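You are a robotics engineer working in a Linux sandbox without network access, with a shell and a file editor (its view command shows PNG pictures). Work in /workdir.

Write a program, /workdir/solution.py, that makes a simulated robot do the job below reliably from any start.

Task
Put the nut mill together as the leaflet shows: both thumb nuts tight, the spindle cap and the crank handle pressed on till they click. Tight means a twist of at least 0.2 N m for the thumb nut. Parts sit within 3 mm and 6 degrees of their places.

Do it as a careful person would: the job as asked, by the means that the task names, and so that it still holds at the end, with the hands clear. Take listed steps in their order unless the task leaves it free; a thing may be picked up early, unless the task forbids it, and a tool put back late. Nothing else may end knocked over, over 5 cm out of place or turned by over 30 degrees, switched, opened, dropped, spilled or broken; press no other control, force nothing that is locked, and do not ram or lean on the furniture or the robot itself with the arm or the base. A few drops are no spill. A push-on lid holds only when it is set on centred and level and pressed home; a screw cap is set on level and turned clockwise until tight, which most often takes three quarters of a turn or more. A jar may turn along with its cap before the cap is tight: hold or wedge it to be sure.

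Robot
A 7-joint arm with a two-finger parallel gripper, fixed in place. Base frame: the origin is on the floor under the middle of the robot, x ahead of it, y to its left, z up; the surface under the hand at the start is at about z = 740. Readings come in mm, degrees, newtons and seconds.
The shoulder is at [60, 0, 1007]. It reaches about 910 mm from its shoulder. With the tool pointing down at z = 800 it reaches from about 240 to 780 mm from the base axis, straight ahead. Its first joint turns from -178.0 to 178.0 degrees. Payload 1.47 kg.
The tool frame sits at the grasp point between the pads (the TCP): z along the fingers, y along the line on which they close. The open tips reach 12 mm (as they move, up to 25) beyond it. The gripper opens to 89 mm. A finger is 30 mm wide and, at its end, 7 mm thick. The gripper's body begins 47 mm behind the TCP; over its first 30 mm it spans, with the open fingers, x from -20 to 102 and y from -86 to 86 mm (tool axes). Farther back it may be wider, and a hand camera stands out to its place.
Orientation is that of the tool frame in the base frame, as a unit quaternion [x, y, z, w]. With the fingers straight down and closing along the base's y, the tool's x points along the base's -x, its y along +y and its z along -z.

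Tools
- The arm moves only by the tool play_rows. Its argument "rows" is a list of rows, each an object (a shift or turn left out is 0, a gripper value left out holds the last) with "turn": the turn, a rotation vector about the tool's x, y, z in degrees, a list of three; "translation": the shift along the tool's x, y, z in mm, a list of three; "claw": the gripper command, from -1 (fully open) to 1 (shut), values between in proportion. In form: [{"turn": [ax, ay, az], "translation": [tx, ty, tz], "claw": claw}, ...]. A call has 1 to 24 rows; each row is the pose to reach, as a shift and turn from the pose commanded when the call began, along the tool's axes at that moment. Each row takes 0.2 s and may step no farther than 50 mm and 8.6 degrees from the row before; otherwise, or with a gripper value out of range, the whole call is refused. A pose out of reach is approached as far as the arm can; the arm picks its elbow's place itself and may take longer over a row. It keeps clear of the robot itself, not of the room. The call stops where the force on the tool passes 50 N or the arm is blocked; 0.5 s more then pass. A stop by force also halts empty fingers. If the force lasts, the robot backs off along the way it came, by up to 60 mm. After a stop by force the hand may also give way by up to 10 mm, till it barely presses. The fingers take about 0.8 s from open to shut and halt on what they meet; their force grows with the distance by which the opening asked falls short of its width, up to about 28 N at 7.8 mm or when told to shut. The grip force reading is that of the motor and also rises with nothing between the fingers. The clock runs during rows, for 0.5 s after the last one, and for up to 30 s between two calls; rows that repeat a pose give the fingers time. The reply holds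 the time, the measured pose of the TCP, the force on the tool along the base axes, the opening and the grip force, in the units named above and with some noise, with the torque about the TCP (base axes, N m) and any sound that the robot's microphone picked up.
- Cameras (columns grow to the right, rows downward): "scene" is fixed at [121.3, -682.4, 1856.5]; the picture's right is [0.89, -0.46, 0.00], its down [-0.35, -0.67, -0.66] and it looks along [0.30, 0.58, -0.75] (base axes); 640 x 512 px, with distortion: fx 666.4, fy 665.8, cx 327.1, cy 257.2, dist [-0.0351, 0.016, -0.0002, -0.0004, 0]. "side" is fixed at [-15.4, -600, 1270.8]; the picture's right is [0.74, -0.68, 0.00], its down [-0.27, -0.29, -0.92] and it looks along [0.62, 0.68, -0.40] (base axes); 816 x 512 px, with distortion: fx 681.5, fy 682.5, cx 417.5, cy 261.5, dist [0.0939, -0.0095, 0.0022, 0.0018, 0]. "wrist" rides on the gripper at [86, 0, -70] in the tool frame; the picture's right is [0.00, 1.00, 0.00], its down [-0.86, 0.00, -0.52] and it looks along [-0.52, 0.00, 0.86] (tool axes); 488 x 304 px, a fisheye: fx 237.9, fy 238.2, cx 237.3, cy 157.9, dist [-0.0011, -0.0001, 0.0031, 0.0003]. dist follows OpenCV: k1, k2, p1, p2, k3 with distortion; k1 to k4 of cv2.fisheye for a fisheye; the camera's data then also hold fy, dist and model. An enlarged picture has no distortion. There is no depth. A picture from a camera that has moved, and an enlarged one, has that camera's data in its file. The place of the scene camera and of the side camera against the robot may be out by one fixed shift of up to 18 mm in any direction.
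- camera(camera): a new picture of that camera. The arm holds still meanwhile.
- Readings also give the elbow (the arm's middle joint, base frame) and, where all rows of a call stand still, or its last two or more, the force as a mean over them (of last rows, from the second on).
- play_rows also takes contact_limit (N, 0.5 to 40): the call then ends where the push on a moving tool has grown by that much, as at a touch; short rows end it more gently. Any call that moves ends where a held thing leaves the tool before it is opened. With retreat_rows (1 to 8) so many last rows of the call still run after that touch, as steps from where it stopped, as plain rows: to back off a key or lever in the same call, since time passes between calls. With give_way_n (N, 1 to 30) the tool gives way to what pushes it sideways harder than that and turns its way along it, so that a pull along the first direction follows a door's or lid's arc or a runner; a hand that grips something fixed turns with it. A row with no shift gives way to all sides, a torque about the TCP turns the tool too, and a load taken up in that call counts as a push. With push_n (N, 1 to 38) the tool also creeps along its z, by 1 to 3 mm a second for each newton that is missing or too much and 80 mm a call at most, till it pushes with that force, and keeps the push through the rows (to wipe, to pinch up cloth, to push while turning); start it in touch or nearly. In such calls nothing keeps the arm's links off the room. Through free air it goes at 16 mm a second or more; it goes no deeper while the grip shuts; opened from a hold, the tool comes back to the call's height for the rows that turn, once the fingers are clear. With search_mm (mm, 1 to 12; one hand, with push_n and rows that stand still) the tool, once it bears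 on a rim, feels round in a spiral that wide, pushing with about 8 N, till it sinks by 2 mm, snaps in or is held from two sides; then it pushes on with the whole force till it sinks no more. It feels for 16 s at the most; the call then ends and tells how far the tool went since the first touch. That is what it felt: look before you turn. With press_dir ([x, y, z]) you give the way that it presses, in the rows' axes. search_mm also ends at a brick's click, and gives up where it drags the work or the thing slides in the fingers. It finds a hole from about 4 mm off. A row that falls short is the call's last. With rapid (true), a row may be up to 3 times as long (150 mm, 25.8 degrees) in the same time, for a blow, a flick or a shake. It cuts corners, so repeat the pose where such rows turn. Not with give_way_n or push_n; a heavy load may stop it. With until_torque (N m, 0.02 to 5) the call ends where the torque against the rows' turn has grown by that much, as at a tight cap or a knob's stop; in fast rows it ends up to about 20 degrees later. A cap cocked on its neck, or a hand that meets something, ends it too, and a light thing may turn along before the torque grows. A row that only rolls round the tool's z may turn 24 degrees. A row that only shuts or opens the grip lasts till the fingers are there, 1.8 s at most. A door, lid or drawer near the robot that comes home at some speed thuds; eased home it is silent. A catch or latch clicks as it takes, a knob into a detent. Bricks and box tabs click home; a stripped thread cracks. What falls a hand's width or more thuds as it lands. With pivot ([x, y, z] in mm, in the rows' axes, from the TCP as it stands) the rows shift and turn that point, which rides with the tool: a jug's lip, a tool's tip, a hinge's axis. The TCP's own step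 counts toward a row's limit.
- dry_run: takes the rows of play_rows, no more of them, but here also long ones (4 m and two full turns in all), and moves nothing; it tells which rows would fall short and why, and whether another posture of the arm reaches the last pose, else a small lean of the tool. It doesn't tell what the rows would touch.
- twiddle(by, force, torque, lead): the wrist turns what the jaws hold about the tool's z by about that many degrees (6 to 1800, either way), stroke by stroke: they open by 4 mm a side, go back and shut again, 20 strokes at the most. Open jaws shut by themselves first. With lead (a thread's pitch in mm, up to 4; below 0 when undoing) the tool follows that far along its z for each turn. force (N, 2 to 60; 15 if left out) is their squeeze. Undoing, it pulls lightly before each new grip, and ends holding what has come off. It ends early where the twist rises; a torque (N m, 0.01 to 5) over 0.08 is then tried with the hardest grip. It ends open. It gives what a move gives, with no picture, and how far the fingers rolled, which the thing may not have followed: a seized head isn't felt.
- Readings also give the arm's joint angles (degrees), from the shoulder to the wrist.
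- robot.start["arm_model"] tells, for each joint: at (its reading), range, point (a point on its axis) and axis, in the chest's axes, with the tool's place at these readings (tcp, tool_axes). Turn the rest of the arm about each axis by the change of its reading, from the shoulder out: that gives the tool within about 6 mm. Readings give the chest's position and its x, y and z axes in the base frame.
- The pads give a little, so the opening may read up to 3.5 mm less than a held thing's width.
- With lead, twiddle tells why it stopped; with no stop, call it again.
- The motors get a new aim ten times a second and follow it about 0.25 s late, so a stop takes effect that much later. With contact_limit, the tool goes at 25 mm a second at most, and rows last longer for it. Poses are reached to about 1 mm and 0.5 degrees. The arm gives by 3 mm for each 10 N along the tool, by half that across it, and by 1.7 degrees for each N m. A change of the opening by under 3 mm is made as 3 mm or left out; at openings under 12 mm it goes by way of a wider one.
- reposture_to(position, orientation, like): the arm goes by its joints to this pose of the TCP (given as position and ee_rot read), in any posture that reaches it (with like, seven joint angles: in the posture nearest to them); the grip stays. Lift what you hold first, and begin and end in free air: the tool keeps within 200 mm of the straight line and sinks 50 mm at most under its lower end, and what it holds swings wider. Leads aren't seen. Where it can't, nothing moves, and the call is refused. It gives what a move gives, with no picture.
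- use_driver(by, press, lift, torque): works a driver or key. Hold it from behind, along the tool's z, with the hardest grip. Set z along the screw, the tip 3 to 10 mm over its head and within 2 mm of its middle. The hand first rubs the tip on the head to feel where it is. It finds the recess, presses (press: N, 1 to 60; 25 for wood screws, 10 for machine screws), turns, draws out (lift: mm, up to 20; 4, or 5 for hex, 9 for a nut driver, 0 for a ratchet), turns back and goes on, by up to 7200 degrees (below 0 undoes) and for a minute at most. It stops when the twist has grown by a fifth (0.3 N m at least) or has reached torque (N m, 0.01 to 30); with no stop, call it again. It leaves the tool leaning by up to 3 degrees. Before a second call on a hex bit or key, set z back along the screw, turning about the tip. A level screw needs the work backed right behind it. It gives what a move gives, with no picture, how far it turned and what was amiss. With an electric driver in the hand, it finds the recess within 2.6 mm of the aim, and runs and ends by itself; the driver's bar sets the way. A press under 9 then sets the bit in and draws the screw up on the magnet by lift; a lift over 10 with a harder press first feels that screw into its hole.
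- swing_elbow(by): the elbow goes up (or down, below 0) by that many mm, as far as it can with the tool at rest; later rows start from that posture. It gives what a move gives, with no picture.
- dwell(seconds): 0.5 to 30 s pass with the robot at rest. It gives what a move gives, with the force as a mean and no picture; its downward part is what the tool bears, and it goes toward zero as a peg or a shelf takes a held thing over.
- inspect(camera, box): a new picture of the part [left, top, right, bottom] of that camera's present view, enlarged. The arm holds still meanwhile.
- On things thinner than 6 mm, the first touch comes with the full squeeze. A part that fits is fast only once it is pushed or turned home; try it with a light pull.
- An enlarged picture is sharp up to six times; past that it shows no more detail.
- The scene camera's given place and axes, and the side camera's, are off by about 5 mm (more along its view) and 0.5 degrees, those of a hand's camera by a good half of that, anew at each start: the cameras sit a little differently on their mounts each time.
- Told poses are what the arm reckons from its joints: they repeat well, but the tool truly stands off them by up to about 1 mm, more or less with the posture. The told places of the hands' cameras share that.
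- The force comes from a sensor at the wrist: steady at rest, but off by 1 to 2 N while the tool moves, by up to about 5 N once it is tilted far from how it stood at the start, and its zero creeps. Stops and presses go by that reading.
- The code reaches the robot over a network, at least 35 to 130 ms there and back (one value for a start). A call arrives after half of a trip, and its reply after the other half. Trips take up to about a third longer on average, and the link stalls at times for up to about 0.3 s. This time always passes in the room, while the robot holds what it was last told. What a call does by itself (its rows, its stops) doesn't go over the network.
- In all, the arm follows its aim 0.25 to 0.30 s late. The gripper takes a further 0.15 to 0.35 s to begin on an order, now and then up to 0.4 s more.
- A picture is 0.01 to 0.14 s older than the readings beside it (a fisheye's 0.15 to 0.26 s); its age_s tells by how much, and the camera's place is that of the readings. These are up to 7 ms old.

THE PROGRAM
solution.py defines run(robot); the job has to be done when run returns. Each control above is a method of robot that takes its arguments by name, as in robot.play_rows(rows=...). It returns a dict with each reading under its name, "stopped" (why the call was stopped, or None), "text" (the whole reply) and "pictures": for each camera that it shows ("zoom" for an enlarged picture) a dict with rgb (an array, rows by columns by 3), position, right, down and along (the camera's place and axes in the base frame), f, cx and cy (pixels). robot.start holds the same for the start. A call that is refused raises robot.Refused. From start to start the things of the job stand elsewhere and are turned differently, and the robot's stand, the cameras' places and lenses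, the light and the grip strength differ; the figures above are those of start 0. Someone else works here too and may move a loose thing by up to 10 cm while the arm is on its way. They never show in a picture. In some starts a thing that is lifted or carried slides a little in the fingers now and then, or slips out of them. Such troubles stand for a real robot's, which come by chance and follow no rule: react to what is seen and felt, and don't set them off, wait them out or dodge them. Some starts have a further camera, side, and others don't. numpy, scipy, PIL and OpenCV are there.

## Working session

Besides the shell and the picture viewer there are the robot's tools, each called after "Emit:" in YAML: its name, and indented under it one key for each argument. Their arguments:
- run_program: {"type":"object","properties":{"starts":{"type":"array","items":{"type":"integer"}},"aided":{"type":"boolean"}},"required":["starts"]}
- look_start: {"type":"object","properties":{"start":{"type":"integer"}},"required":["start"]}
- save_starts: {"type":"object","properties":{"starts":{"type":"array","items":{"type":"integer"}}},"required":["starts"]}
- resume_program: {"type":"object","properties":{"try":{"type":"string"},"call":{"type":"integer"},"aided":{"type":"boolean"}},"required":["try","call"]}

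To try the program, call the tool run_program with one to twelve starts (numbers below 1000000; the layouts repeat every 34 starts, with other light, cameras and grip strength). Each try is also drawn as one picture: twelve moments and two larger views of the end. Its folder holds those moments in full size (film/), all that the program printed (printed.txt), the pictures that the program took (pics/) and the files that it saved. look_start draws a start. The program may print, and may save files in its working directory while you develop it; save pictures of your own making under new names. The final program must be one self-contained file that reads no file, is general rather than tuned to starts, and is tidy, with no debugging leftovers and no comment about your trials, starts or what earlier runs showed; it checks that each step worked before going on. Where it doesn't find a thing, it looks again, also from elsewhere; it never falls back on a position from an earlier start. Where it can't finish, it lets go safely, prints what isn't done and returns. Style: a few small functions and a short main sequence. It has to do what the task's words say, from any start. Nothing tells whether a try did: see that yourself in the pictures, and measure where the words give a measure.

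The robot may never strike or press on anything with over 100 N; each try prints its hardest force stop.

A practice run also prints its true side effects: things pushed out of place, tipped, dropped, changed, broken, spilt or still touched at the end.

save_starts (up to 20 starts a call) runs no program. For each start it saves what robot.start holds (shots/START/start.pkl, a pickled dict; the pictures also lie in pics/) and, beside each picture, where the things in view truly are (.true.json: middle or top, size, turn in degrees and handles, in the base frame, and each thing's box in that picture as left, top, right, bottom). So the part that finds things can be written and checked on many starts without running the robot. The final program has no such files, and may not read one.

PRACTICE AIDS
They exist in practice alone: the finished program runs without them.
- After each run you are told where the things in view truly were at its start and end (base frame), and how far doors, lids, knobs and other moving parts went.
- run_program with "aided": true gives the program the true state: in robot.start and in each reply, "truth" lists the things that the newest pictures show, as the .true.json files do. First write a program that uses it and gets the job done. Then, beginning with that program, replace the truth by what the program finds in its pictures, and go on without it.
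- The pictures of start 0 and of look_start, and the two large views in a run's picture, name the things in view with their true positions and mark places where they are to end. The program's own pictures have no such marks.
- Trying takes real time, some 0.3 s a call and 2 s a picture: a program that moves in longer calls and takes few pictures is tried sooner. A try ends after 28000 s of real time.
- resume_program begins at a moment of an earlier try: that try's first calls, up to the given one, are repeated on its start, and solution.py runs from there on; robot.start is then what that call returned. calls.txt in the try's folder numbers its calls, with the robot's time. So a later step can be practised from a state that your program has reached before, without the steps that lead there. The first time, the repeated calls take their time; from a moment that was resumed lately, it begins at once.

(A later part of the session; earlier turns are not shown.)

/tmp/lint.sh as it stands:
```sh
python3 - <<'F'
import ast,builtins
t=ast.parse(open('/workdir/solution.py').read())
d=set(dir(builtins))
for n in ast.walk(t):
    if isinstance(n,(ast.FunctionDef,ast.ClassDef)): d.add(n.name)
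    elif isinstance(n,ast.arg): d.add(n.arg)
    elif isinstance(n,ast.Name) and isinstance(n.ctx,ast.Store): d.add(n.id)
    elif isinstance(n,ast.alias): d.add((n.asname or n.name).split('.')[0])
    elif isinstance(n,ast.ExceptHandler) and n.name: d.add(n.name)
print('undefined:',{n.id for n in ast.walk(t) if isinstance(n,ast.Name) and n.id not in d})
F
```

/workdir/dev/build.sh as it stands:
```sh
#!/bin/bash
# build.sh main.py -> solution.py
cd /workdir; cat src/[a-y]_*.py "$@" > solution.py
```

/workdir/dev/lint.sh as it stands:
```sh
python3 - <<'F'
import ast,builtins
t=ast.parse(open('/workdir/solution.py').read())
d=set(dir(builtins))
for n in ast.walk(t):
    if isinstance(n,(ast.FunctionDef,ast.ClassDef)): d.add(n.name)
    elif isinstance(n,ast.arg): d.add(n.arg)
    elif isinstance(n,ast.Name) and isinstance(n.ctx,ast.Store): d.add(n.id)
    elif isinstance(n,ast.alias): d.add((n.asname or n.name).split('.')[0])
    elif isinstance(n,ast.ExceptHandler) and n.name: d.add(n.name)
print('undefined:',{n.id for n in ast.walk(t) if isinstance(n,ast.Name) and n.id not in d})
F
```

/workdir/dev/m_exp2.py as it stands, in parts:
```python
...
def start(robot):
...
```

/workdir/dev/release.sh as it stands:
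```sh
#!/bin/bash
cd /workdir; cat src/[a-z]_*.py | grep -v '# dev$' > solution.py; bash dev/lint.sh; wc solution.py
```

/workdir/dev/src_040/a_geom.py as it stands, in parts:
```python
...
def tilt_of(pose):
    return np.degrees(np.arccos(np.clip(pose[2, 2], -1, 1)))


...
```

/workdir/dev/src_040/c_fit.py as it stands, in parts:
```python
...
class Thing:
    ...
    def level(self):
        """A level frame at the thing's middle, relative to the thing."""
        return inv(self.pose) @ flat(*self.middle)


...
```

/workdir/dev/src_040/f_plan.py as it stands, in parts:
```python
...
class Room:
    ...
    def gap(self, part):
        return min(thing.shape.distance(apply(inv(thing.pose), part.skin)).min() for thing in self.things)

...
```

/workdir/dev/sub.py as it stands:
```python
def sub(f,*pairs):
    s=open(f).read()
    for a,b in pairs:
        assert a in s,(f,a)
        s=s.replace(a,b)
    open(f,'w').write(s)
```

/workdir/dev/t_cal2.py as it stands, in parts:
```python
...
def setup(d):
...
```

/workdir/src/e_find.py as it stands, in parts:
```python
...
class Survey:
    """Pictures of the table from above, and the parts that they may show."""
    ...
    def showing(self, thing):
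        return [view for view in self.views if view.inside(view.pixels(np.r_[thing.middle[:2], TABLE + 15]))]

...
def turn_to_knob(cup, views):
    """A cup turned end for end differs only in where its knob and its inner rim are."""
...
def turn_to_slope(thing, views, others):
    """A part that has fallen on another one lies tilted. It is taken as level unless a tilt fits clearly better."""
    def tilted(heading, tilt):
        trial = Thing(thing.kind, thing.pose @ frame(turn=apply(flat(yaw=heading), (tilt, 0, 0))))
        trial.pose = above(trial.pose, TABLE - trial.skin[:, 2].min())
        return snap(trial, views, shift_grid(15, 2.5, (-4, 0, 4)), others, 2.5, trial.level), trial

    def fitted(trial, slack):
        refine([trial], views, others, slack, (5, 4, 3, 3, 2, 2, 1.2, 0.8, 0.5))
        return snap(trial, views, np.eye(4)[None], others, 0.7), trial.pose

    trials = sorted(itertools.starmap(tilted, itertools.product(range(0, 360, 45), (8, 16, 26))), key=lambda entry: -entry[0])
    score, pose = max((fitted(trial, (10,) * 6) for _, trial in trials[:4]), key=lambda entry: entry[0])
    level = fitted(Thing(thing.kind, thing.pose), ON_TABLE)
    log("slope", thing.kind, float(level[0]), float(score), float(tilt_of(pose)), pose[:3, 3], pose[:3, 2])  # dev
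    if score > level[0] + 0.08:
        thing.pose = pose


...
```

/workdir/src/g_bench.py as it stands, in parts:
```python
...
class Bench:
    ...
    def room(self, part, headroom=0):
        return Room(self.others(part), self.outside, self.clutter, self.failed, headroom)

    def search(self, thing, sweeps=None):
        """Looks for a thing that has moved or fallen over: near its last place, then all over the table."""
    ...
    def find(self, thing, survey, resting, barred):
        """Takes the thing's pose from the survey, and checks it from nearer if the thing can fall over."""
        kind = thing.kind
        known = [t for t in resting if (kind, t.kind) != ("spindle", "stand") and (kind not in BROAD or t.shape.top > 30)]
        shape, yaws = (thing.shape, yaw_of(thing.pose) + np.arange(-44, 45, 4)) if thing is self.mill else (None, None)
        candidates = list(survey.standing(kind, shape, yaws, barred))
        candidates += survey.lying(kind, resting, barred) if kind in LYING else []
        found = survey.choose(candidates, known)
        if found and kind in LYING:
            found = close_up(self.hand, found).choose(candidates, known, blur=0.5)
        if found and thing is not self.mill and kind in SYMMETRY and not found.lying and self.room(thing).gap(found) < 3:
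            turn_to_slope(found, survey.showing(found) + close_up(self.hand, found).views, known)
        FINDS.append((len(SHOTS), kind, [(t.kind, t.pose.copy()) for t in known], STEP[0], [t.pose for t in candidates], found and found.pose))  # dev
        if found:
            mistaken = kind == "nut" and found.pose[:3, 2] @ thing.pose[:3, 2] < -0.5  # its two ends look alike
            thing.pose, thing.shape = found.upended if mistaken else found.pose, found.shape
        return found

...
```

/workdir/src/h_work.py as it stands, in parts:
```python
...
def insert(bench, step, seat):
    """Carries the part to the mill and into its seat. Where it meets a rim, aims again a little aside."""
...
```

```bash
cd /workdir; cat > dev/t_edit.py <<'EOF'
import sys; sys.path.insert(0,'dev')
from sub import sub
sub('src/e_find.py',
("""    if score > level[0] + 0.08:
        thing.pose = pose
""","""    if score > level[0] + 0.04 and tilt_of(pose) > 3:
        thing.pose = pose
        if thing.kind == "cup":
            turn_to_knob(thing, views)
"""))
sub('src/g_bench.py',
(" and not found.lying and self.room(thing).gap(found) < 3:"," and not found.lying:"))
EOF
python3 dev/t_edit.py
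cat > dev/t_prop3.py <<'EOF'
from t_cal2 import *
import re,os,dv
cv2.setNumThreads(1)
D={}
for d in sorted(glob.glob('runs/03[4-9]_start*')):
    if os.path.exists(d+'/state99.pkl') and os.path.exists(d+'/meas.pkl') and len(glob.glob(d+'/pics/*zoom.png'))>40: D[int(re.search(r'start(\d+)',d).group(1))%34]=d
out=[]
dv.log=lambda *a: out.append('%s %.2f %+.3f t%.1f'%(a[1],a[2],a[3]-a[2],a[4])) if a[0]=='slope' else None
for n in sorted(D)[int(sys.argv[1])::2]:
    view,M,told,mount,V,T=setup(D[n]); mount[:]=M[0]['mount']; sv=Survey(V[:32]); out.clear()
    for t in T:
        if t.kind in('deck','bridge','cup','crank'): turn_to_slope(t,sv.showing(t),[o for o in T if o is not t])
    print(n,*out,sep=' | ',flush=True)
EOF
(OMP_NUM_THREADS=1 timeout 400 python3 dev/t_prop3.py 0 > /tmp/r0.txt 2>&1 &  OMP_NUM_THREADS=1 timeout 400 python3 dev/t_prop3.py 1 > /tmp/r1.txt 2>&1; wait); cat /tmp/r0.txt /tmp/r1.txt; awk '/MISHAP the deck has moved/{f=1} f' runs/043_start20/log.txt | grep -v "there?" | head -50 | cut -c1-170
```

```text
0 | cup 0.73 +0.011 t0.9 | deck 0.78 +0.003 t0.8 | bridge 0.81 +0.021 t0.5 | crank 0.65 +0.000 t0.1
2 | cup 0.75 -0.005 t0.5 | deck 0.77 +0.007 t0.2 | bridge 0.82 +0.007 t0.3 | crank 0.59 +0.008 t0.1
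4 | cup 0.73 +0.016 t0.4 | deck 0.78 +0.002 t0.5 | bridge 0.81 +0.012 t2.8 | crank 0.60 +0.010 t0.8
6 | cup 0.71 -0.003 t0.5 | deck 0.78 -0.042 t1.5 | bridge 0.81 +0.005 t1.5 | crank 0.59 +0.008 t0.5
8 | cup 0.76 -0.044 t2.4 | deck 0.79 +0.004 t0.5 | bridge 0.79 +0.005 t2.0 | crank 0.64 +0.001 t1.0
10 | cup 0.75 +0.008 t0.9 | deck 0.76 +0.012 t0.3 | bridge 0.82 +0.004 t0.3 | crank 0.62 +0.011 t0.4
12 | cup 0.72 -0.045 t3.3 | deck 0.76 +0.015 t0.3 | bridge 0.80 -0.002 t1.1 | crank 0.60 +0.006 t0.5
14 | cup 0.71 -0.062 t4.7 | deck 0.81 -0.007 t0.4 | bridge 0.82 +0.017 t0.3 | crank 0.64 +0.003 t0.5
16 | cup 0.71 -0.061 t4.6 | deck 0.77 +0.001 t0.3 | bridge 0.80 +0.007 t2.1 | crank 0.60 +0.014 t0.4
18 | cup 0.70 -0.005 t2.3 | deck 0.73 +0.007 t0.6 | bridge 0.80 +0.001 t1.3 | crank 0.61 +0.008 t0.6
20 | cup 0.70 -0.015 t1.4 | deck 0.79 +0.019 t0.6 | bridge 0.80 +0.011 t0.5 | crank 0.58 +0.004 t0.6
22 | cup 0.73 -0.043 t2.9 | deck 0.74 +0.009 t0.6 | bridge 0.80 +0.008 t2.0 | crank 0.62 -0.005 t0.3
24 | cup 0.72 -0.015 t1.4 | deck 0.78 +0.001 t0.4 | bridge 0.83 -0.002 t2.4 | crank 0.61 +0.003 t1.2
26 | cup 0.73 +0.019 t1.1 | deck 0.80 -0.004 t0.9 | bridge 0.83 +0.010 t1.2 | crank 0.64 +0.006 t0.4
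28 | cup 0.78 +0.001 t0.2 | deck 0.78 +0.008 t0.3 | bridge 0.77 +0.010 t0.9 | crank 0.56 +0.001 t0.5
30 | cup 0.72 +0.006 t1.6 | deck 0.78 +0.005 t0.1 | bridge 0.82 +0.003 t0.5 | crank 0.64 +0.009 t0.7
32 | cup 0.70 -0.035 t2.3 | deck 0.75 -0.074 t3.0 | bridge 0.83 +0.006 t0.2 | crank 0.58 -0.000 t1.0
1 | cup 0.72 -0.047 t4.5 | deck 0.78 -0.038 t2.0 | bridge 0.83 +0.006 t2.9 | crank 0.60 +0.000 t0.3
3 | cup 0.74 -0.022 t2.6 | deck 0.77 -0.063 t2.6 | bridge 0.83 +0.000 t0.2 | crank 0.61 +0.005 t0.7
5 | cup 0.76 -0.009 t1.4 | deck 0.78 -0.000 t0.9 | bridge 0.81 +0.004 t2.1 | crank 0.60 +0.009 t0.8
7 | cup 0.74 -0.042 t3.0 | deck 0.79 +0.003 t0.3 | bridge 0.81 +0.002 t0.9 | crank 0.63 +0.006 t0.3
9 | cup 0.77 -0.054 t4.6 | deck 0.78 -0.001 t0.4 | bridge 0.82 +0.020 t2.1 | crank 0.63 +0.005 t0.5
11 | cup 0.73 -0.082 t5.1 | deck 0.70 -0.017 t1.8 | bridge 0.76 +0.022 t1.6 | crank 0.64 +0.001 t0.5
13 | cup 0.73 +0.017 t0.9 | deck 0.77 +0.004 t1.1 | bridge 0.83 +0.005 t1.3 | crank 0.55 +0.000 t0.4
15 | cup 0.72 -0.003 t0.7 | deck 0.77 +0.008 t1.0 | bridge 0.80 +0.009 t2.6 | crank 0.64 +0.005 t0.3
17 | cup 0.74 -0.014 t2.5 | deck 0.80 +0.003 t0.3 | bridge 0.82 +0.003 t0.3 | crank 0.63 +0.009 t0.6
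19 | cup 0.70 -0.012 t1.9 | deck 0.81 +0.000 t0.5 | bridge 0.81 +0.005 t0.0 | crank 0.64 +0.006 t0.7
21 | cup 0.71 +0.016 t1.1 | deck 0.77 -0.006 t0.7 | bridge 0.84 +0.002 t1.6 | crank 0.58 +0.012 t1.3
23 | cup 0.76 -0.053 t2.8 | deck 0.75 -0.009 t1.0 | bridge 0.83 +0.006 t1.1 | crank 0.58 +0.009 t0.7
25 | cup 0.74 -0.016 t0.6 | deck 0.73 -0.058 t2.0 | bridge 0.81 +0.001 t2.2 | crank 0.62 +0.015 t0.6
27 | cup 0.77 -0.008 t0.9 | deck 0.77 -0.000 t1.2 | bridge 0.79 +0.012 t1.5 | crank 0.59 +0.006 t1.0
29 | cup 0.75 -0.011 t0.7 | deck 0.77 +0.006 t0.2 | bridge 0.80 +0.010 t0.7 | crank 0.61 +0.007 t0.3
31 | cup 0.73 -0.050 t3.0 | deck 0.76 +0.002 t0.8 | bridge 0.83 +0.009 t1.6 | crank 0.59 +0.000 t0.3
[142] MISHAP the deck has moved False hand at [ 81.59 221.73  68.8 ]
[157] find deck | 0.79 0.00 [666. 228.] up | 0.42 0.00 [656. 229.] up | 0.39 0.00 [664. 218.] up | 0.34 0.00 [676. 226.] up
[157] plan deck 4.13 [ 18.9  703.95 770.64  15.1    0.  ] [  5.24 596.62 836.64  29.17   0.  ]
[160]    see base 0.62 0.61 d [-1.9  -0.52  0.  ] turn [-0.    0.    0.13] err [-2.7 -0.2  0. ] t0
[160]    see base 0.65 0.68 d [-0.45  0.5   0.  ] turn [0.   0.   0.26] err [-1.  -0.2  0. ] t0
[163]    see deck 0.73 0.68 d [0.12 0.33 0.  ] turn [-0.    0.   -0.21] err [-0.7  0.8 -0. ] t0
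[163]    see deck 0.74 0.69 d [ 0.17  0.32 -0.  ] turn [-0.    0.   -0.16] err [-0.7  0.8 -0. ] t0
[165]    see deck 0.59 0.52 d [-0.05  0.62  0.  ] turn [-0.    0.    1.35] err [-0.4  0.3 -0. ] t0
[168]       feel False left [-0.09 -0.15  0.06] f [ 0.13 -0.05  0.25] 66.00
[169]    see deck 0.66 0.58 d [ 0.98 -0.42  0.  ] turn [-0.    0.   -2.19] err [ 0.2  1.2 -0. ] t0
[170]    grasped 54.00 [ 0.08 -0.04  0.5 ]
[173]    see deck 0.59 0.65 d [-0.05 -0.17  0.52] turn [-0.18 -0.02  0.52] err [ 1.1  1.6 -0.1] t0
[173]    see deck 0.58 0.57 d [-0.12  0.14  1.32] turn [ 0.17 -0.12  0.23] err [ 1.2  1.3 -0.9] t0
[174]    see base 0.67 0.77 d [-0.27 -0.07  0.  ] turn [-0.    0.   -0.22] err [-3.  -0.3  0. ] t0
[174]    see base 0.67 0.77 d [-0.27 -0.07  0.  ] turn [-0.    0.   -0.22] err [-3.  -0.3  0. ] t0
[176]    see base 0.68 0.81 d [ 0.06 -0.21  0.  ] turn [-0.    0.    0.06] err [-3.1 -0.1  0. ] t0
[176]    see base 0.68 0.75 d [ 0.53 -0.63 -0.  ] turn [ 0.    0.   -0.12] err [-2.9  0.5  0. ] t0
[177]    see deck 0.62 0.68 d [-0.01 -0.12 -0.41] turn [-0.25  0.24  0.15] err [0.4 1.3 0.2] t0
[177]    see deck 0.59 0.57 d [-0.13  0.18  0.87] turn [ 0.26 -0.08 -0.12] err [ 0.5  1.  -1.1] t0
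[177]    foreseen [ 0.35 -0.04 -0.  ] -0.16
[180]       feel True left [ 0.52 -0.27  6.38] f [-0.13 -0.11 -2.32] 54.00
[182]       feel True left [0.32 0.03 6.38] f [ 0.08 -0.17 -2.4 ] 54.00
[182]    lowered to 104.38
[184]       feel False left [-0.5   0.2  -0.02] f [ 0.16 -0.06 -4.05] 54.00
[186]    see base 0.70 0.76 d [ 0.26  0.02 -0.  ] turn [ 0.    0.   -0.29] err [-2.8  0.   0. ] t0
[186]    see base 0.70 0.76 d [ 0.25  0.02 -0.  ] turn [ 0.    0.   -0.29] err [-2.8  0.   0. ] t0
[187]    see deck 0.64 0.72 d [-0.03 -0.11  0.14] turn [-0.18  0.28  0.19] err [0.5 1.  0. ] t0
[187]    see deck 0.62 0.62 d [-0.09  0.19  1.05] turn [ 0.19 -0.03 -0.01] err [ 0.7  0.8 -0.9] t0
[190]       feel True left [0.09 0.09 6.24] f [ 0.24 -0.04 -2.46] 54.00
[192]       feel True left [ 0.09 -0.01  6.24] f [ 0.12 -0.04 -2.24] 54.00
[192]    lowered to 104.24
[194]       feel False left [-0.3  -0.1  -0.36] f [ 0.31 -0.07 -4.  ] 54.00
[196]    see base 0.68 0.72 d [ 0.18  0.01 -0.  ] turn [0.   0.   0.02] err [-2.7  0.1  0. ] t0
[196]    see base 0.68 0.72 d [ 0.19  0.01 -0.  ] turn [0.   0.   0.02] err [-2.7  0.1  0. ] t0
[197]    see deck 0.64 0.74 d [-0.04  0.02  0.01] turn [-0.18  0.17  0.08] err [0.5 0.7 0.7] t0
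[197]    see deck 0.64 0.67 d [-0.1   0.13  0.71] turn [ 0.18 -0.02 -0.01] err [0.5 0.6 0. ] t0
[200]       feel True left [-0.23 -0.05  6.24] f [ 0.12 -0.1  -2.4 ] 54.00
[202]       feel True left [-0.23 -0.05  6.24] f [ 0.11 -0.04 -2.21] 54.00
[202]    lowered to 104.24
[204]       feel False left [-0.3  -0.2  -0.06] f [ 0.21 -0.12 -4.03] 54.00
[206]    see base 0.67 0.71 d [ 0.05  0.02 -0.  ] turn [0.   0.   0.02] err [-2.6  0.2  0. ] t0
[206]    see base 0.67 0.71 d [ 0.05  0.02 -0.  ] turn [0.   0.   0.02] err [-2.6  0.2  0. ] t0
[207]    see deck 0.65 0.73 d [0.01 0.02 0.12] turn [-0.22  0.3  -0.01] err [0.8 1.  0.1] t0
[207]    see deck 0.63 0.66 d [-0.07  0.14  0.98] turn [ 0.15  0.04 -0.1 ] err [ 0.8  0.9 -0.7] t0
[210]       feel True left [ 0.31 -0.12  6.29] f [ 0.15  0.03 -2.52] 54.00
[212]       feel True left [ 0.31 -0.12  6.29] f [ 0.16  0.05 -2.35] 54.00
[212]    lowered to 104.29
[214]       feel False left [-0.4   0.1  -0.51] f [ 0.23 -0.07 -4.13] 54.00
[216]    see base 0.67 0.72 d [-0.03  0.02  0.  ] turn [ 0.    0.   -0.08] err [-2.6  0.1  0. ] t0
[216]    see base 0.67 0.73 d [-0.   -0.03  0.  ] turn [ 0.    0.   -0.04] err [-2.6  0.2  0. ] t0
```

```bash
cd /workdir; grep -E "calibrated|mount|base ways|find base" runs/043_start*/log.txt | cut -c1-170; grep -E "calibrated|\] mount" runs/0[23]*_start20/log.txt | cut -c1-170; awk '/\[234\] MISHAP/{f=1} f' runs/043_start20/log.txt | grep -v "there?" | head -40 | cut -c1-170; grep -E "see (base|cup)" runs/043_start20/log.txt | head -24 | cut -c1-150
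```

```text
runs/043_start13/log.txt:[50] find base | 0.59 0.00 [521. 134.] up | 0.34 0.00 [520. 149.] up | 0.31 0.00 [510. 133.] up | 0.31 0.00 [522. 119.] up
runs/043_start13/log.txt:[60] base ways [0.58 0.42]
runs/043_start13/log.txt:[60] calibrated 0.79 [ 87.19   0.16 -72.26] [-24.2  -24.19  87.53]
runs/043_start13/log.txt:[60] mount [ 87.9    0.33 -72.56] [-24.3  -24.31  87.51]
runs/043_start20/log.txt:[50] find base | 0.56 0.00 [591.  53.] up | 0.36 0.00 [592.  62.] up | 0.35 0.00 [590.  42.] up | 0.25 0.00 [607.  49.] up
runs/043_start20/log.txt:[60] base ways [0.62 0.47]
runs/043_start20/log.txt:[60] calibrated 0.78 [ 88.81  -0.78 -70.58] [-23.97 -24.23  87.65]
runs/043_start20/log.txt:[60] mount [ 89.67  -0.97 -70.96] [-24.12 -24.32  87.61]
runs/043_start33/log.txt:[50] find base | 0.57 0.00 [543.  80.] up | 0.34 0.00 [544.  95.] up | 0.31 0.00 [552.  79.] up | 0.29 0.05 [532.  80.] up
runs/043_start33/log.txt:[60] base ways [0.63 0.46]
runs/043_start33/log.txt:[60] calibrated 0.89 [ 81.62  -3.1  -67.43] [-24.2  -24.27  87.58]
runs/043_start33/log.txt:[60] mount [ 81.95  -3.23 -68.22] [-24.26 -24.28  87.57]
runs/043_start4/log.txt:[50] find base | 0.47 0.00 [527.  63.] up | 0.30 0.00 [536.  63.] up | 0.29 0.00 [514.  62.] up | 0.21 0.04 [526.  78.] up
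runs/043_start4/log.txt:[60] base ways [0.61 0.46]
runs/043_start4/log.txt:[60] calibrated 0.90 [ 87.85   2.54 -71.06] [-24.34 -24.28  87.36]
runs/043_start4/log.txt:[60] mount [ 88.51   2.61 -71.69] [-24.43 -24.37  87.37]
runs/043_start6/log.txt:[50] find base | 0.58 0.00 [594.  11.] up | 0.31 0.00 [596.  26.] up | 0.30 0.03 [584.  13.] up | 0.23 0.00 [750. 240.] up
runs/043_start6/log.txt:[60] base ways [0.61 0.45]
runs/043_start6/log.txt:[60] calibrated 0.89 [ 83.95  -1.   -71.08] [-24.21 -24.35  87.75]
runs/043_start6/log.txt:[60] mount [ 84.53  -0.72 -71.67] [-24.25 -24.46  87.73]
runs/043_start9/log.txt:[50] find base | 0.54 0.00 [576. 151.] up | 0.35 0.00 [566. 151.] up | 0.25 0.00 [586. 151.] up | 0.08 0.05 [707. 355.] up
runs/043_start9/log.txt:[60] base ways [0.6  0.42]
runs/043_start9/log.txt:[60] calibrated 0.85 [ 85.27  -1.67 -67.06] [-24.13 -24.41  87.63]
runs/043_start9/log.txt:[60] mount [ 85.77  -1.71 -67.61] [-24.21 -24.47  87.64]
[60] mount [ 90.23  -0.83 -71.47] [-24.17 -24.26  87.61]
[234] MISHAP the deck does not go in True hand at [ -0.81   0.68 211.  ]
[237]    see deck 0.72 0.74 d [-0.06  0.08  0.09] turn [-0.03  0.25  0.34] err [ 0.3  0.5 -0.8] t0
[237]    see deck 0.72 0.73 d [-0.06  0.07  0.21] turn [0.04 0.21 0.32] err [ 0.3  0.5 -1. ] t0
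[239]    see deck 0.61 0.67 d [-0.07  0.08 -0.01] turn [-0.11 -0.05  0.12] err [-0.5  0.6  0.2] t1
[239]    see deck 0.61 0.65 d [-0.06  0.06  0.04] turn [-0.06 -0.03  0.11] err [-0.5  0.6  0.1] t1
[241]       feel False left [-1.07  0.45 -0.12] f [ 0.38  0.   -3.9 ] 54.00
[243]       feel False left [-0.77  0.65  0.68] f [ 0.57  0.06 -1.45] 54.00
[259] find deck | 0.78 0.00 [665. 229.] up | 0.41 0.00 [656. 230.] up | 0.38 0.00 [667. 238.] up
[259] plan deck 4.12 [ 19.   703.32 770.64  14.     0.  ] [  5.22 595.04 836.64  28.75   0.  ]
[262]    see base 0.66 0.73 d [ 1.32  1.35 -0.  ] turn [-0.    0.    0.06] err [-0.6 -0.2  0. ] t0
[262]    see base 0.66 0.72 d [ 1.58  1.13 -0.  ] turn [0.   0.   0.23] err [-0.5  0.1  0. ] t0
[265]    see deck 0.75 0.68 d [ 1.41  0.46 -0.  ] turn [-0.    0.   -0.38] err [-0.6  1.4 -0. ] t0
[265]    see deck 0.75 0.69 d [1.49 0.42 0.  ] turn [-0.    0.   -0.37] err [-0.5  1.5 -0. ] t0
[267]    see deck 0.61 0.51 d [-0.19  0.84 -0.  ] turn [-0.    0.    1.18] err [-0.3  0.6 -0. ] t0
[270]       feel False left [-0.63  0.53  0.16] f [ 0.39 -0.08  0.33] 65.70
[271]    see deck 0.64 0.58 d [ 0.38  0.16 -0.  ] turn [-0.    0.   -0.01] err [ 0.1  0.7 -0. ] t0
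[272]    grasped 54.00 [ 0.6  -0.65  0.55]
[275]    see deck 0.54 0.61 d [-0.08  0.03  0.47] turn [-0.03  0.11 -0.58] err [1.1 1.1 0.2] t0
[275]    see deck 0.55 0.55 d [-0.07  0.33  1.59] turn [-0.04 -0.08 -0.15] err [ 1.3  0.9 -0.9] t0
[276]    see base 0.67 0.69 d [-1.1  -1.42  0.01] turn [-0.    0.   -0.04] err [-2.3  0.4  0. ] t0
[276]    see base 0.64 0.80 d [-1.96 -0.63  0.01] turn [-0.    0.    0.09] err [-2.6 -0.8  0. ] t0
[278]    see base 0.65 0.82 d [-1.1   1.02 -0.01] turn [-0.    0.    0.14] err [-2.6 -1.1  0. ] t0
[278]    see base 0.64 0.80 d [-1.18  1.09 -0.01] turn [-0.    0.    0.16] err [-2.6 -1.2  0. ] t0
[279]    see deck 0.58 0.65 d [-0.02 -0.3  -0.25] turn [-0.37  0.21 -0.58] err [1.  1.2 0.6] t0
[279]    see deck 0.57 0.55 d [-0.11  0.21  1.1 ] turn [ 0.07 -0.16 -0.26] err [ 1.2  0.7 -0.8] t0
[279]    foreseen [ 1.83  1.28 -0.  ] 0.10
[282]       feel False left [ 0.    0.69 -0.12] f [ 0.43  0.2  -3.87] 54.00
[284]       feel False left [-0.1   0.09 -0.22] f [ 0.46  0.14 -3.9 ] 54.00
[286]       feel False left [0.   0.69 1.58] f [-0.01  0.    0.48] 54.00
[286]    lowered to 0.08
[289]    see deck 0.66 0.77 d [ 0.8  -0.01  1.74] turn [ 0.03 -0.03  0.26] err [-1.   0.4 -1.7] t0
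[289]    see deck 0.33 0.43 d [ 0.06  0.04 -3.86] turn [-0.03  0.02 -0.16] err [-1.5 -0.1  3.9] t0
[290] SEAT deck 0.66 [ 0.54  0.57 -1.75] 0.30 TRUE [-0.8 -1.2 66. ] tilt 0 yaw -180.0
[291] NOPROP bridge
[291] DONE
[62]    see cup 0.71 0.58 d [-0.58 -0.88  0.  ] turn [-0.    0.    0.21] err [-2.2  0.4 -0. ] t0
[62]    see cup 0.71 0.58 d [-0.59 -0.89  0.  ] turn [-0.    0.    0.21] err [-2.2  0.4 -0. ] t0
[64]    see cup 0.67 0.60 d [-0.58  0.29  0.  ] turn [-0.   -0.   -0.12] err [-1.8 -0.1 -0. ] t0
[68]    see cup 0.62 0.66 d [-0.1  -0.45  0.  ] turn [-0.   -0.   -0.32] err [-2.2 -0.3 -0. ] t0
[72]    see cup 0.67 0.69 d [-0.02 -0.49  0.42] turn [ 0.   -0.14  0.1 ] err [-2.  -0.1  0.6] t0
[72]    see cup 0.66 0.55 d [ 0.02 -0.65  0.97] turn [-0.22 -0.01  0.05] err [-2.1 -0.1  0.1] t0
[108]    see cup 0.79 0.56 d [0.3  0.63 0.08] turn [ 0.01 -0.    0.03] err [-1.3 -4.8  7.7] t13
[108]    see cup 0.77 0.55 d [0.25 0.88 0.07] turn [-0.06  0.   -0.23] err [-1.6 -4.8  7.7] t13
[110]    see cup 0.75 0.58 d [ 0.15 -0.56  0.03] turn [-0.04  0.   -0.15] err [-0.8 -4.9  7.7] t13
[114]    see cup 0.70 0.61 d [0.4  0.04 0.1 ] turn [-0.11  0.   -0.43] err [-0.7 -5.3  7.7] t13
[118]    see cup 0.72 0.66 d [-0.24  0.02  0.43] turn [0.19 0.24 0.1 ] err [-1.1 -0.5 -0.3] t1
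[118]    see cup 0.71 0.66 d [-0.29  0.02  0.51] turn [0.24 0.28 0.13] err [-1.2 -0.5 -0.4] t1
[119]    see base 0.65 0.79 d [-0.34 -0.06 -0.  ] turn [ 0.    0.   -0.09] err [-0.8  0.6  0. ] t0
[119]    see base 0.65 0.80 d [-0.33 -0.06 -0.  ] turn [ 0.    0.   -0.08] err [-0.8  0.6  0. ] t0
[121]    see base 0.64 0.79 d [-0.04  0.19  0.  ] turn [0.   0.   0.12] err [-0.9  0.4  0. ] t0
[121]    see base 0.65 0.78 d [-0.05  0.19 -0.  ] turn [0.   0.   0.14] err [-0.9  0.4  0. ] t0
[122]    see cup 0.69 0.70 d [-0.24  0.13  0.35] turn [0.05 0.25 0.05] err [-1.2 -1.  -0.7] t1
[122]    see cup 0.68 0.71 d [-0.25  0.13  0.4 ] turn [0.07 0.25 0.08] err [-1.2 -1.  -0.7] t1
[136]    see cup 0.74 0.49 d [0.5  1.52 0.59] turn [ 0.01 -0.01 -0.32] err [-0.8 -0.9 -0.6] t0
[136]    see cup 0.50 0.42 d [-0.    0.03 -3.41] turn [0.02 0.01 1.54] err [-1.   0.6  3.4] t0
[160]    see base 0.62 0.61 d [-1.9  -0.52  0.  ] turn [-0.    0.    0.13] err [-2.7 -0.2  0. ] t0
[160]    see base 0.65 0.68 d [-0.45  0.5   0.  ] turn [0.   0.   0.26] err [-1.  -0.2  0. ] t0
[174]    see base 0.67 0.77 d [-0.27 -0.07  0.  ] turn [-0.    0.   -0.22] err [-3.  -0.3  0. ] t0
[174]    see base 0.67 0.77 d [-0.27 -0.07  0.  ] turn [-0.    0.   -0.22] err [-3.  -0.3  0. ] t0
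```

```bash
cd /workdir; bash dev/build.sh dev/common.py dev/m_prop.py && bash dev/lint.sh
```

```text
undefined: set()
```

Emit:
run_program:
  starts: [13,33]
  aided: true

```text
start 13: the program ran to its end; ended at 416 s after 257 calls; force stops 0; side effects: none; picture: runs/044_start13/film.png
truly, at the start (base frame, mm): nut mill base middle [520.0, 136.0, 825.0], turned -86.0 degrees; meal cup middle [433.0, 301.0, 764.0], turned -12.0 degrees; mill deck middle [659.0, 325.0, 750.0], turned -177.0 degrees; burr ring middle [566.0, 8.0, 754.0], turned -77.0 degrees; burr spindle middle [703.0, 214.0, 813.0], turned -90.0 degrees; feed auger middle [389.0, 37.0, 756.0], turned -121.0 degrees; copper hopper middle [668.0, -138.0, 766.0], turned 180.0 degrees; spacer sleeve middle [710.0, 28.0, 777.0], turned -108.0 degrees; spacer sleeve middle [709.0, -55.0, 777.0], turned -89.0 degrees; mill bridge middle [653.0, 43.0, 744.0], turned 99.0 degrees; blue thrust collar middle [405.0, 108.0, 746.0], turned 132.0 degrees; red setting ring middle [459.0, -32.0, 745.0], turned -135.0 degrees; mill crank middle [284.0, -77.0, 756.0], turned -154.0 degrees; thumb nut middle [518.0, 301.0, 747.0], turned 60.0 degrees; thumb nut middle [705.0, 152.0, 747.0], turned -45.0 degrees; spindle cap middle [646.0, -64.0, 749.0], turned 99.0 degrees
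truly, at the end (base frame, mm): nut mill base middle [520.0, 136.0, 825.0], turned -86.0 degrees; meal cup middle [509.0, 133.0, 776.0], turned -86.0 degrees; mill deck middle [521.0, 135.0, 816.0], turned 94.0 degrees; burr ring middle [566.0, 8.0, 754.0], turned -77.0 degrees; burr spindle middle [703.0, 214.0, 813.0], turned -90.0 degrees; feed auger middle [389.0, 37.0, 756.0], turned -121.0 degrees; copper hopper middle [668.0, -138.0, 766.0], turned 180.0 degrees; spacer sleeve middle [710.0, 28.0, 777.0], turned -108.0 degrees; spacer sleeve middle [709.0, -55.0, 777.0], turned -89.0 degrees; mill bridge middle [629.0, 292.0, 744.0], turned -150.0 degrees; blue thrust collar middle [405.0, 108.0, 746.0], turned 132.0 degrees; red setting ring middle [459.0, -32.0, 745.0], turned -135.0 degrees; mill crank middle [284.0, -77.0, 756.0], turned -154.0 degrees; thumb nut middle [518.0, 301.0, 747.0], turned 60.0 degrees; thumb nut middle [705.0, 152.0, 747.0], turned -45.0 degrees; spindle cap middle [646.0, -66.0, 749.0], turned 99.0 degrees
cup propped fitted
deck propped fitted
bridge propped, moved True
DONE

start 33: the program ran to its end; ended at 399 s after 247 calls; force stops 0; side effects: none; picture: runs/044_start33/film.png
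truly, at the start (base frame, mm): nut mill base middle [537.0, 82.0, 825.0], turned -92.0 degrees; meal cup middle [504.0, 309.0, 764.0], turned -75.0 degrees; mill deck middle [651.0, 293.0, 750.0], turned -85.0 degrees; burr ring middle [596.0, -156.0, 754.0], turned -178.0 degrees; burr spindle middle [673.0, 178.0, 813.0], turned -101.0 degrees; feed auger middle [432.0, 155.0, 756.0], turned -25.0 degrees; copper hopper middle [682.0, -172.0, 766.0], turned -178.0 degrees; spacer sleeve middle [733.0, 92.0, 777.0], turned -84.0 degrees; spacer sleeve middle [704.0, -86.0, 777.0], turned -64.0 degrees; mill bridge middle [665.0, 70.0, 744.0], turned -89.0 degrees; blue thrust collar middle [530.0, -81.0, 746.0], turned -9.0 degrees; red setting ring middle [474.0, -120.0, 745.0], turned -111.0 degrees; mill crank middle [453.0, -66.0, 756.0], turned 173.0 degrees; thumb nut middle [366.0, 105.0, 747.0], turned -91.0 degrees; thumb nut middle [575.0, 191.0, 747.0], turned -179.0 degrees; spindle cap middle [373.0, 175.0, 749.0], turned -157.0 degrees
truly, at the end (base frame, mm): nut mill base middle [537.0, 82.0, 825.0], turned -92.0 degrees; meal cup middle [526.0, 83.0, 776.0], turned -92.0 degrees; mill deck middle [537.0, 82.0, 816.0], turned 88.0 degrees; burr ring middle [596.0, -156.0, 754.0], turned -178.0 degrees; burr spindle middle [673.0, 178.0, 813.0], turned -101.0 degrees; feed auger middle [432.0, 155.0, 756.0], turned -25.0 degrees; copper hopper middle [682.0, -172.0, 766.0], turned -178.0 degrees; spacer sleeve middle [733.0, 92.0, 777.0], turned -84.0 degrees; spacer sleeve middle [704.0, -86.0, 777.0], turned -64.0 degrees; mill bridge middle [544.0, 276.0, 744.0], turned 30.0 degrees; blue thrust collar middle [530.0, -81.0, 746.0], turned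 -9.0 degrees; red setting ring middle [473.0, -119.0, 745.0], turned -111.0 degrees; mill crank middle [453.0, -66.0, 756.0], turned 173.0 degrees; thumb nut middle [366.0, 105.0, 747.0], turned -91.0 degrees; thumb nut middle [576.0, 191.0, 747.0], turned -179.0 degrees; spindle cap middle [373.0, 175.0, 749.0], turned -157.0 degrees
the cup has moved; looking again
cup plain fitted
deck propped fitted
bridge propped, moved True
DONE
```

```bash
cd /workdir; cp -r src dev/src_044; bash dev/release.sh; for n in 13 33; do echo "== $n"; grep -E "slope|FOUND|NOPROP|MISHAP|knob" runs/044_start$n/log.txt | cut -c1-150 | head -16; done; diff dev/release_041.py solution.py
```

```text
undefined: set()
 1678  9897 79717 solution.py
== 13
[60] knob [0.   0.82 0.01] [180.     0.     0.24] [180.     0.     0.01] [0.   0.82 0.24]
[91] knob [0.   0.78 0.13] [180.     0.    -0.06] [180.     0.     0.13] [ 0.    0.78 -0.06]
[95] knob [ 0.    0.82 -0.02] [180.     0.    -0.09] [180.     0.    -0.02] [ 0.    0.82 -0.09]
[99] slope cup 0.66 0.74 9.98 [451.27  -4.15 746.87] [-0.02  0.17  0.98]
[99] knob [9.98 0.84 0.27] [170.02   0.    -0.03] [170.02   0.     0.27] [ 9.98  0.84 -0.03]
[100] FOUND cup on red ring 9.98 [451.27  -4.15 746.87] TRUE [129.9 -77.8   0. ] tilt 11 yaw 89.0
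[167] slope deck 0.57 0.75 11.31 [521.42 328.64 749.05] [-0.02  0.2   0.98]
[168] FOUND deck on nut 11.31 [521.42 328.64 749.05] TRUE [-194.5   14.6    0. ] tilt 12 yaw -89.0
[235] slope bridge 0.58 0.74 11.62 [645.39 -30.57 751.62] [0.01 0.2  0.98]
[236] FOUND bridge on cap 11.62 [645.39 -30.57 751.62] TRUE [174.3 113.1   0. ] tilt 11 yaw 177.0
== 33
[60] knob [ 0.    0.84 -0.03] [180.     0.     0.22] [180.     0.    -0.03] [0.   0.84 0.22]
[65] MISHAP the cup has moved False hand at [-215.31  -73.24   98.1 ]
[80] knob [0.   0.88 0.01] [180.     0.     0.32] [180.     0.     0.01] [0.   0.88 0.32]
[84] knob [0.   0.89 0.27] [180.     0.    -0.01] [180.     0.     0.27] [ 0.    0.89 -0.01]
[88] slope cup 0.78 0.79 0.90 [433.38 264.6  738.23] [ 0.   -0.02  1.  ]
[155] slope deck 0.62 0.77 9.58 [571.12 231.42 748.97] [-0.04  0.16  0.99]
[156] FOUND deck on nut 9.58 [571.12 231.42 748.97] TRUE [-152.1   28.7    0. ] tilt 9 yaw 18.0
[223] slope bridge 0.62 0.78 9.73 [ 492.74 -160.05  748.  ] [ 0.16 -0.06  0.99]
[224] FOUND bridge on red ring 9.73 [ 492.74 -160.05  748.  ] TRUE [243.4 -35.5   0. ] tilt 7 yaw 27.0
845a846,865
> def turn_to_slope(thing, views, others):
>     """A part that has fallen on another one lies tilted. It is taken as level unless a tilt fits clearly better."""
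>     def tilted(heading, tilt):
>         trial = Thing(thing.kind, thing.pose @ frame(turn=apply(flat(yaw=heading), (tilt, 0, 0))))
>         trial.pose = above(trial.pose, TABLE - trial.skin[:, 2].min())
>         return snap(trial, views, shift_grid(15, 2.5, (-4, 0, 4)), others, 2.5, trial.level), trial
> 
>     def fitted(trial, slack):
>         refine([trial], views, others, slack, (5, 4, 3, 3, 2, 2, 1.2, 0.8, 0.5))
>         return snap(trial, views, np.eye(4)[None], others, 0.7), trial.pose
> 
>     trials = sorted(itertools.starmap(tilted, itertools.product(range(0, 360, 45), (8, 16, 26))), key=lambda entry: -entry[0])
>     score, pose = max((fitted(trial, (10,) * 6) for _, trial in trials[:4]), key=lambda entry: entry[0])
>     level = fitted(Thing(thing.kind, thing.pose), ON_TABLE)
>     if score > level[0] + 0.04 and tilt_of(pose) > 3:
>         thing.pose = pose
>         if thing.kind == "cup":
>             turn_to_knob(thing, views)
> 
> 
1146c1166
< SEEN, FAINT = 0.38, 0.3
---
> SEEN, FAINT, BROAD = 0.38, 0.3, ("deck", "bridge")
1260c1280,1281
<         kind, known = thing.kind, [t for t in resting if (t.kind, thing.kind) != ("stand", "spindle")]
---
>         kind = thing.kind
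>         known = [t for t in resting if (kind, t.kind) != ("spindle", "stand") and (kind not in BROAD or t.shape.top > 30)]
1266a1288,1289
>         if found and thing is not self.mill and kind in SYMMETRY and not found.lying:
>             turn_to_slope(found, survey.showing(found) + close_up(self.hand, found).views, known)
1355c1378
< CRUISE, BRIDGE_TOP, BROAD = 285.0, 154.0, ("deck", "bridge")
---
> CRUISE, BRIDGE_TOP = 285.0, 154.0
```

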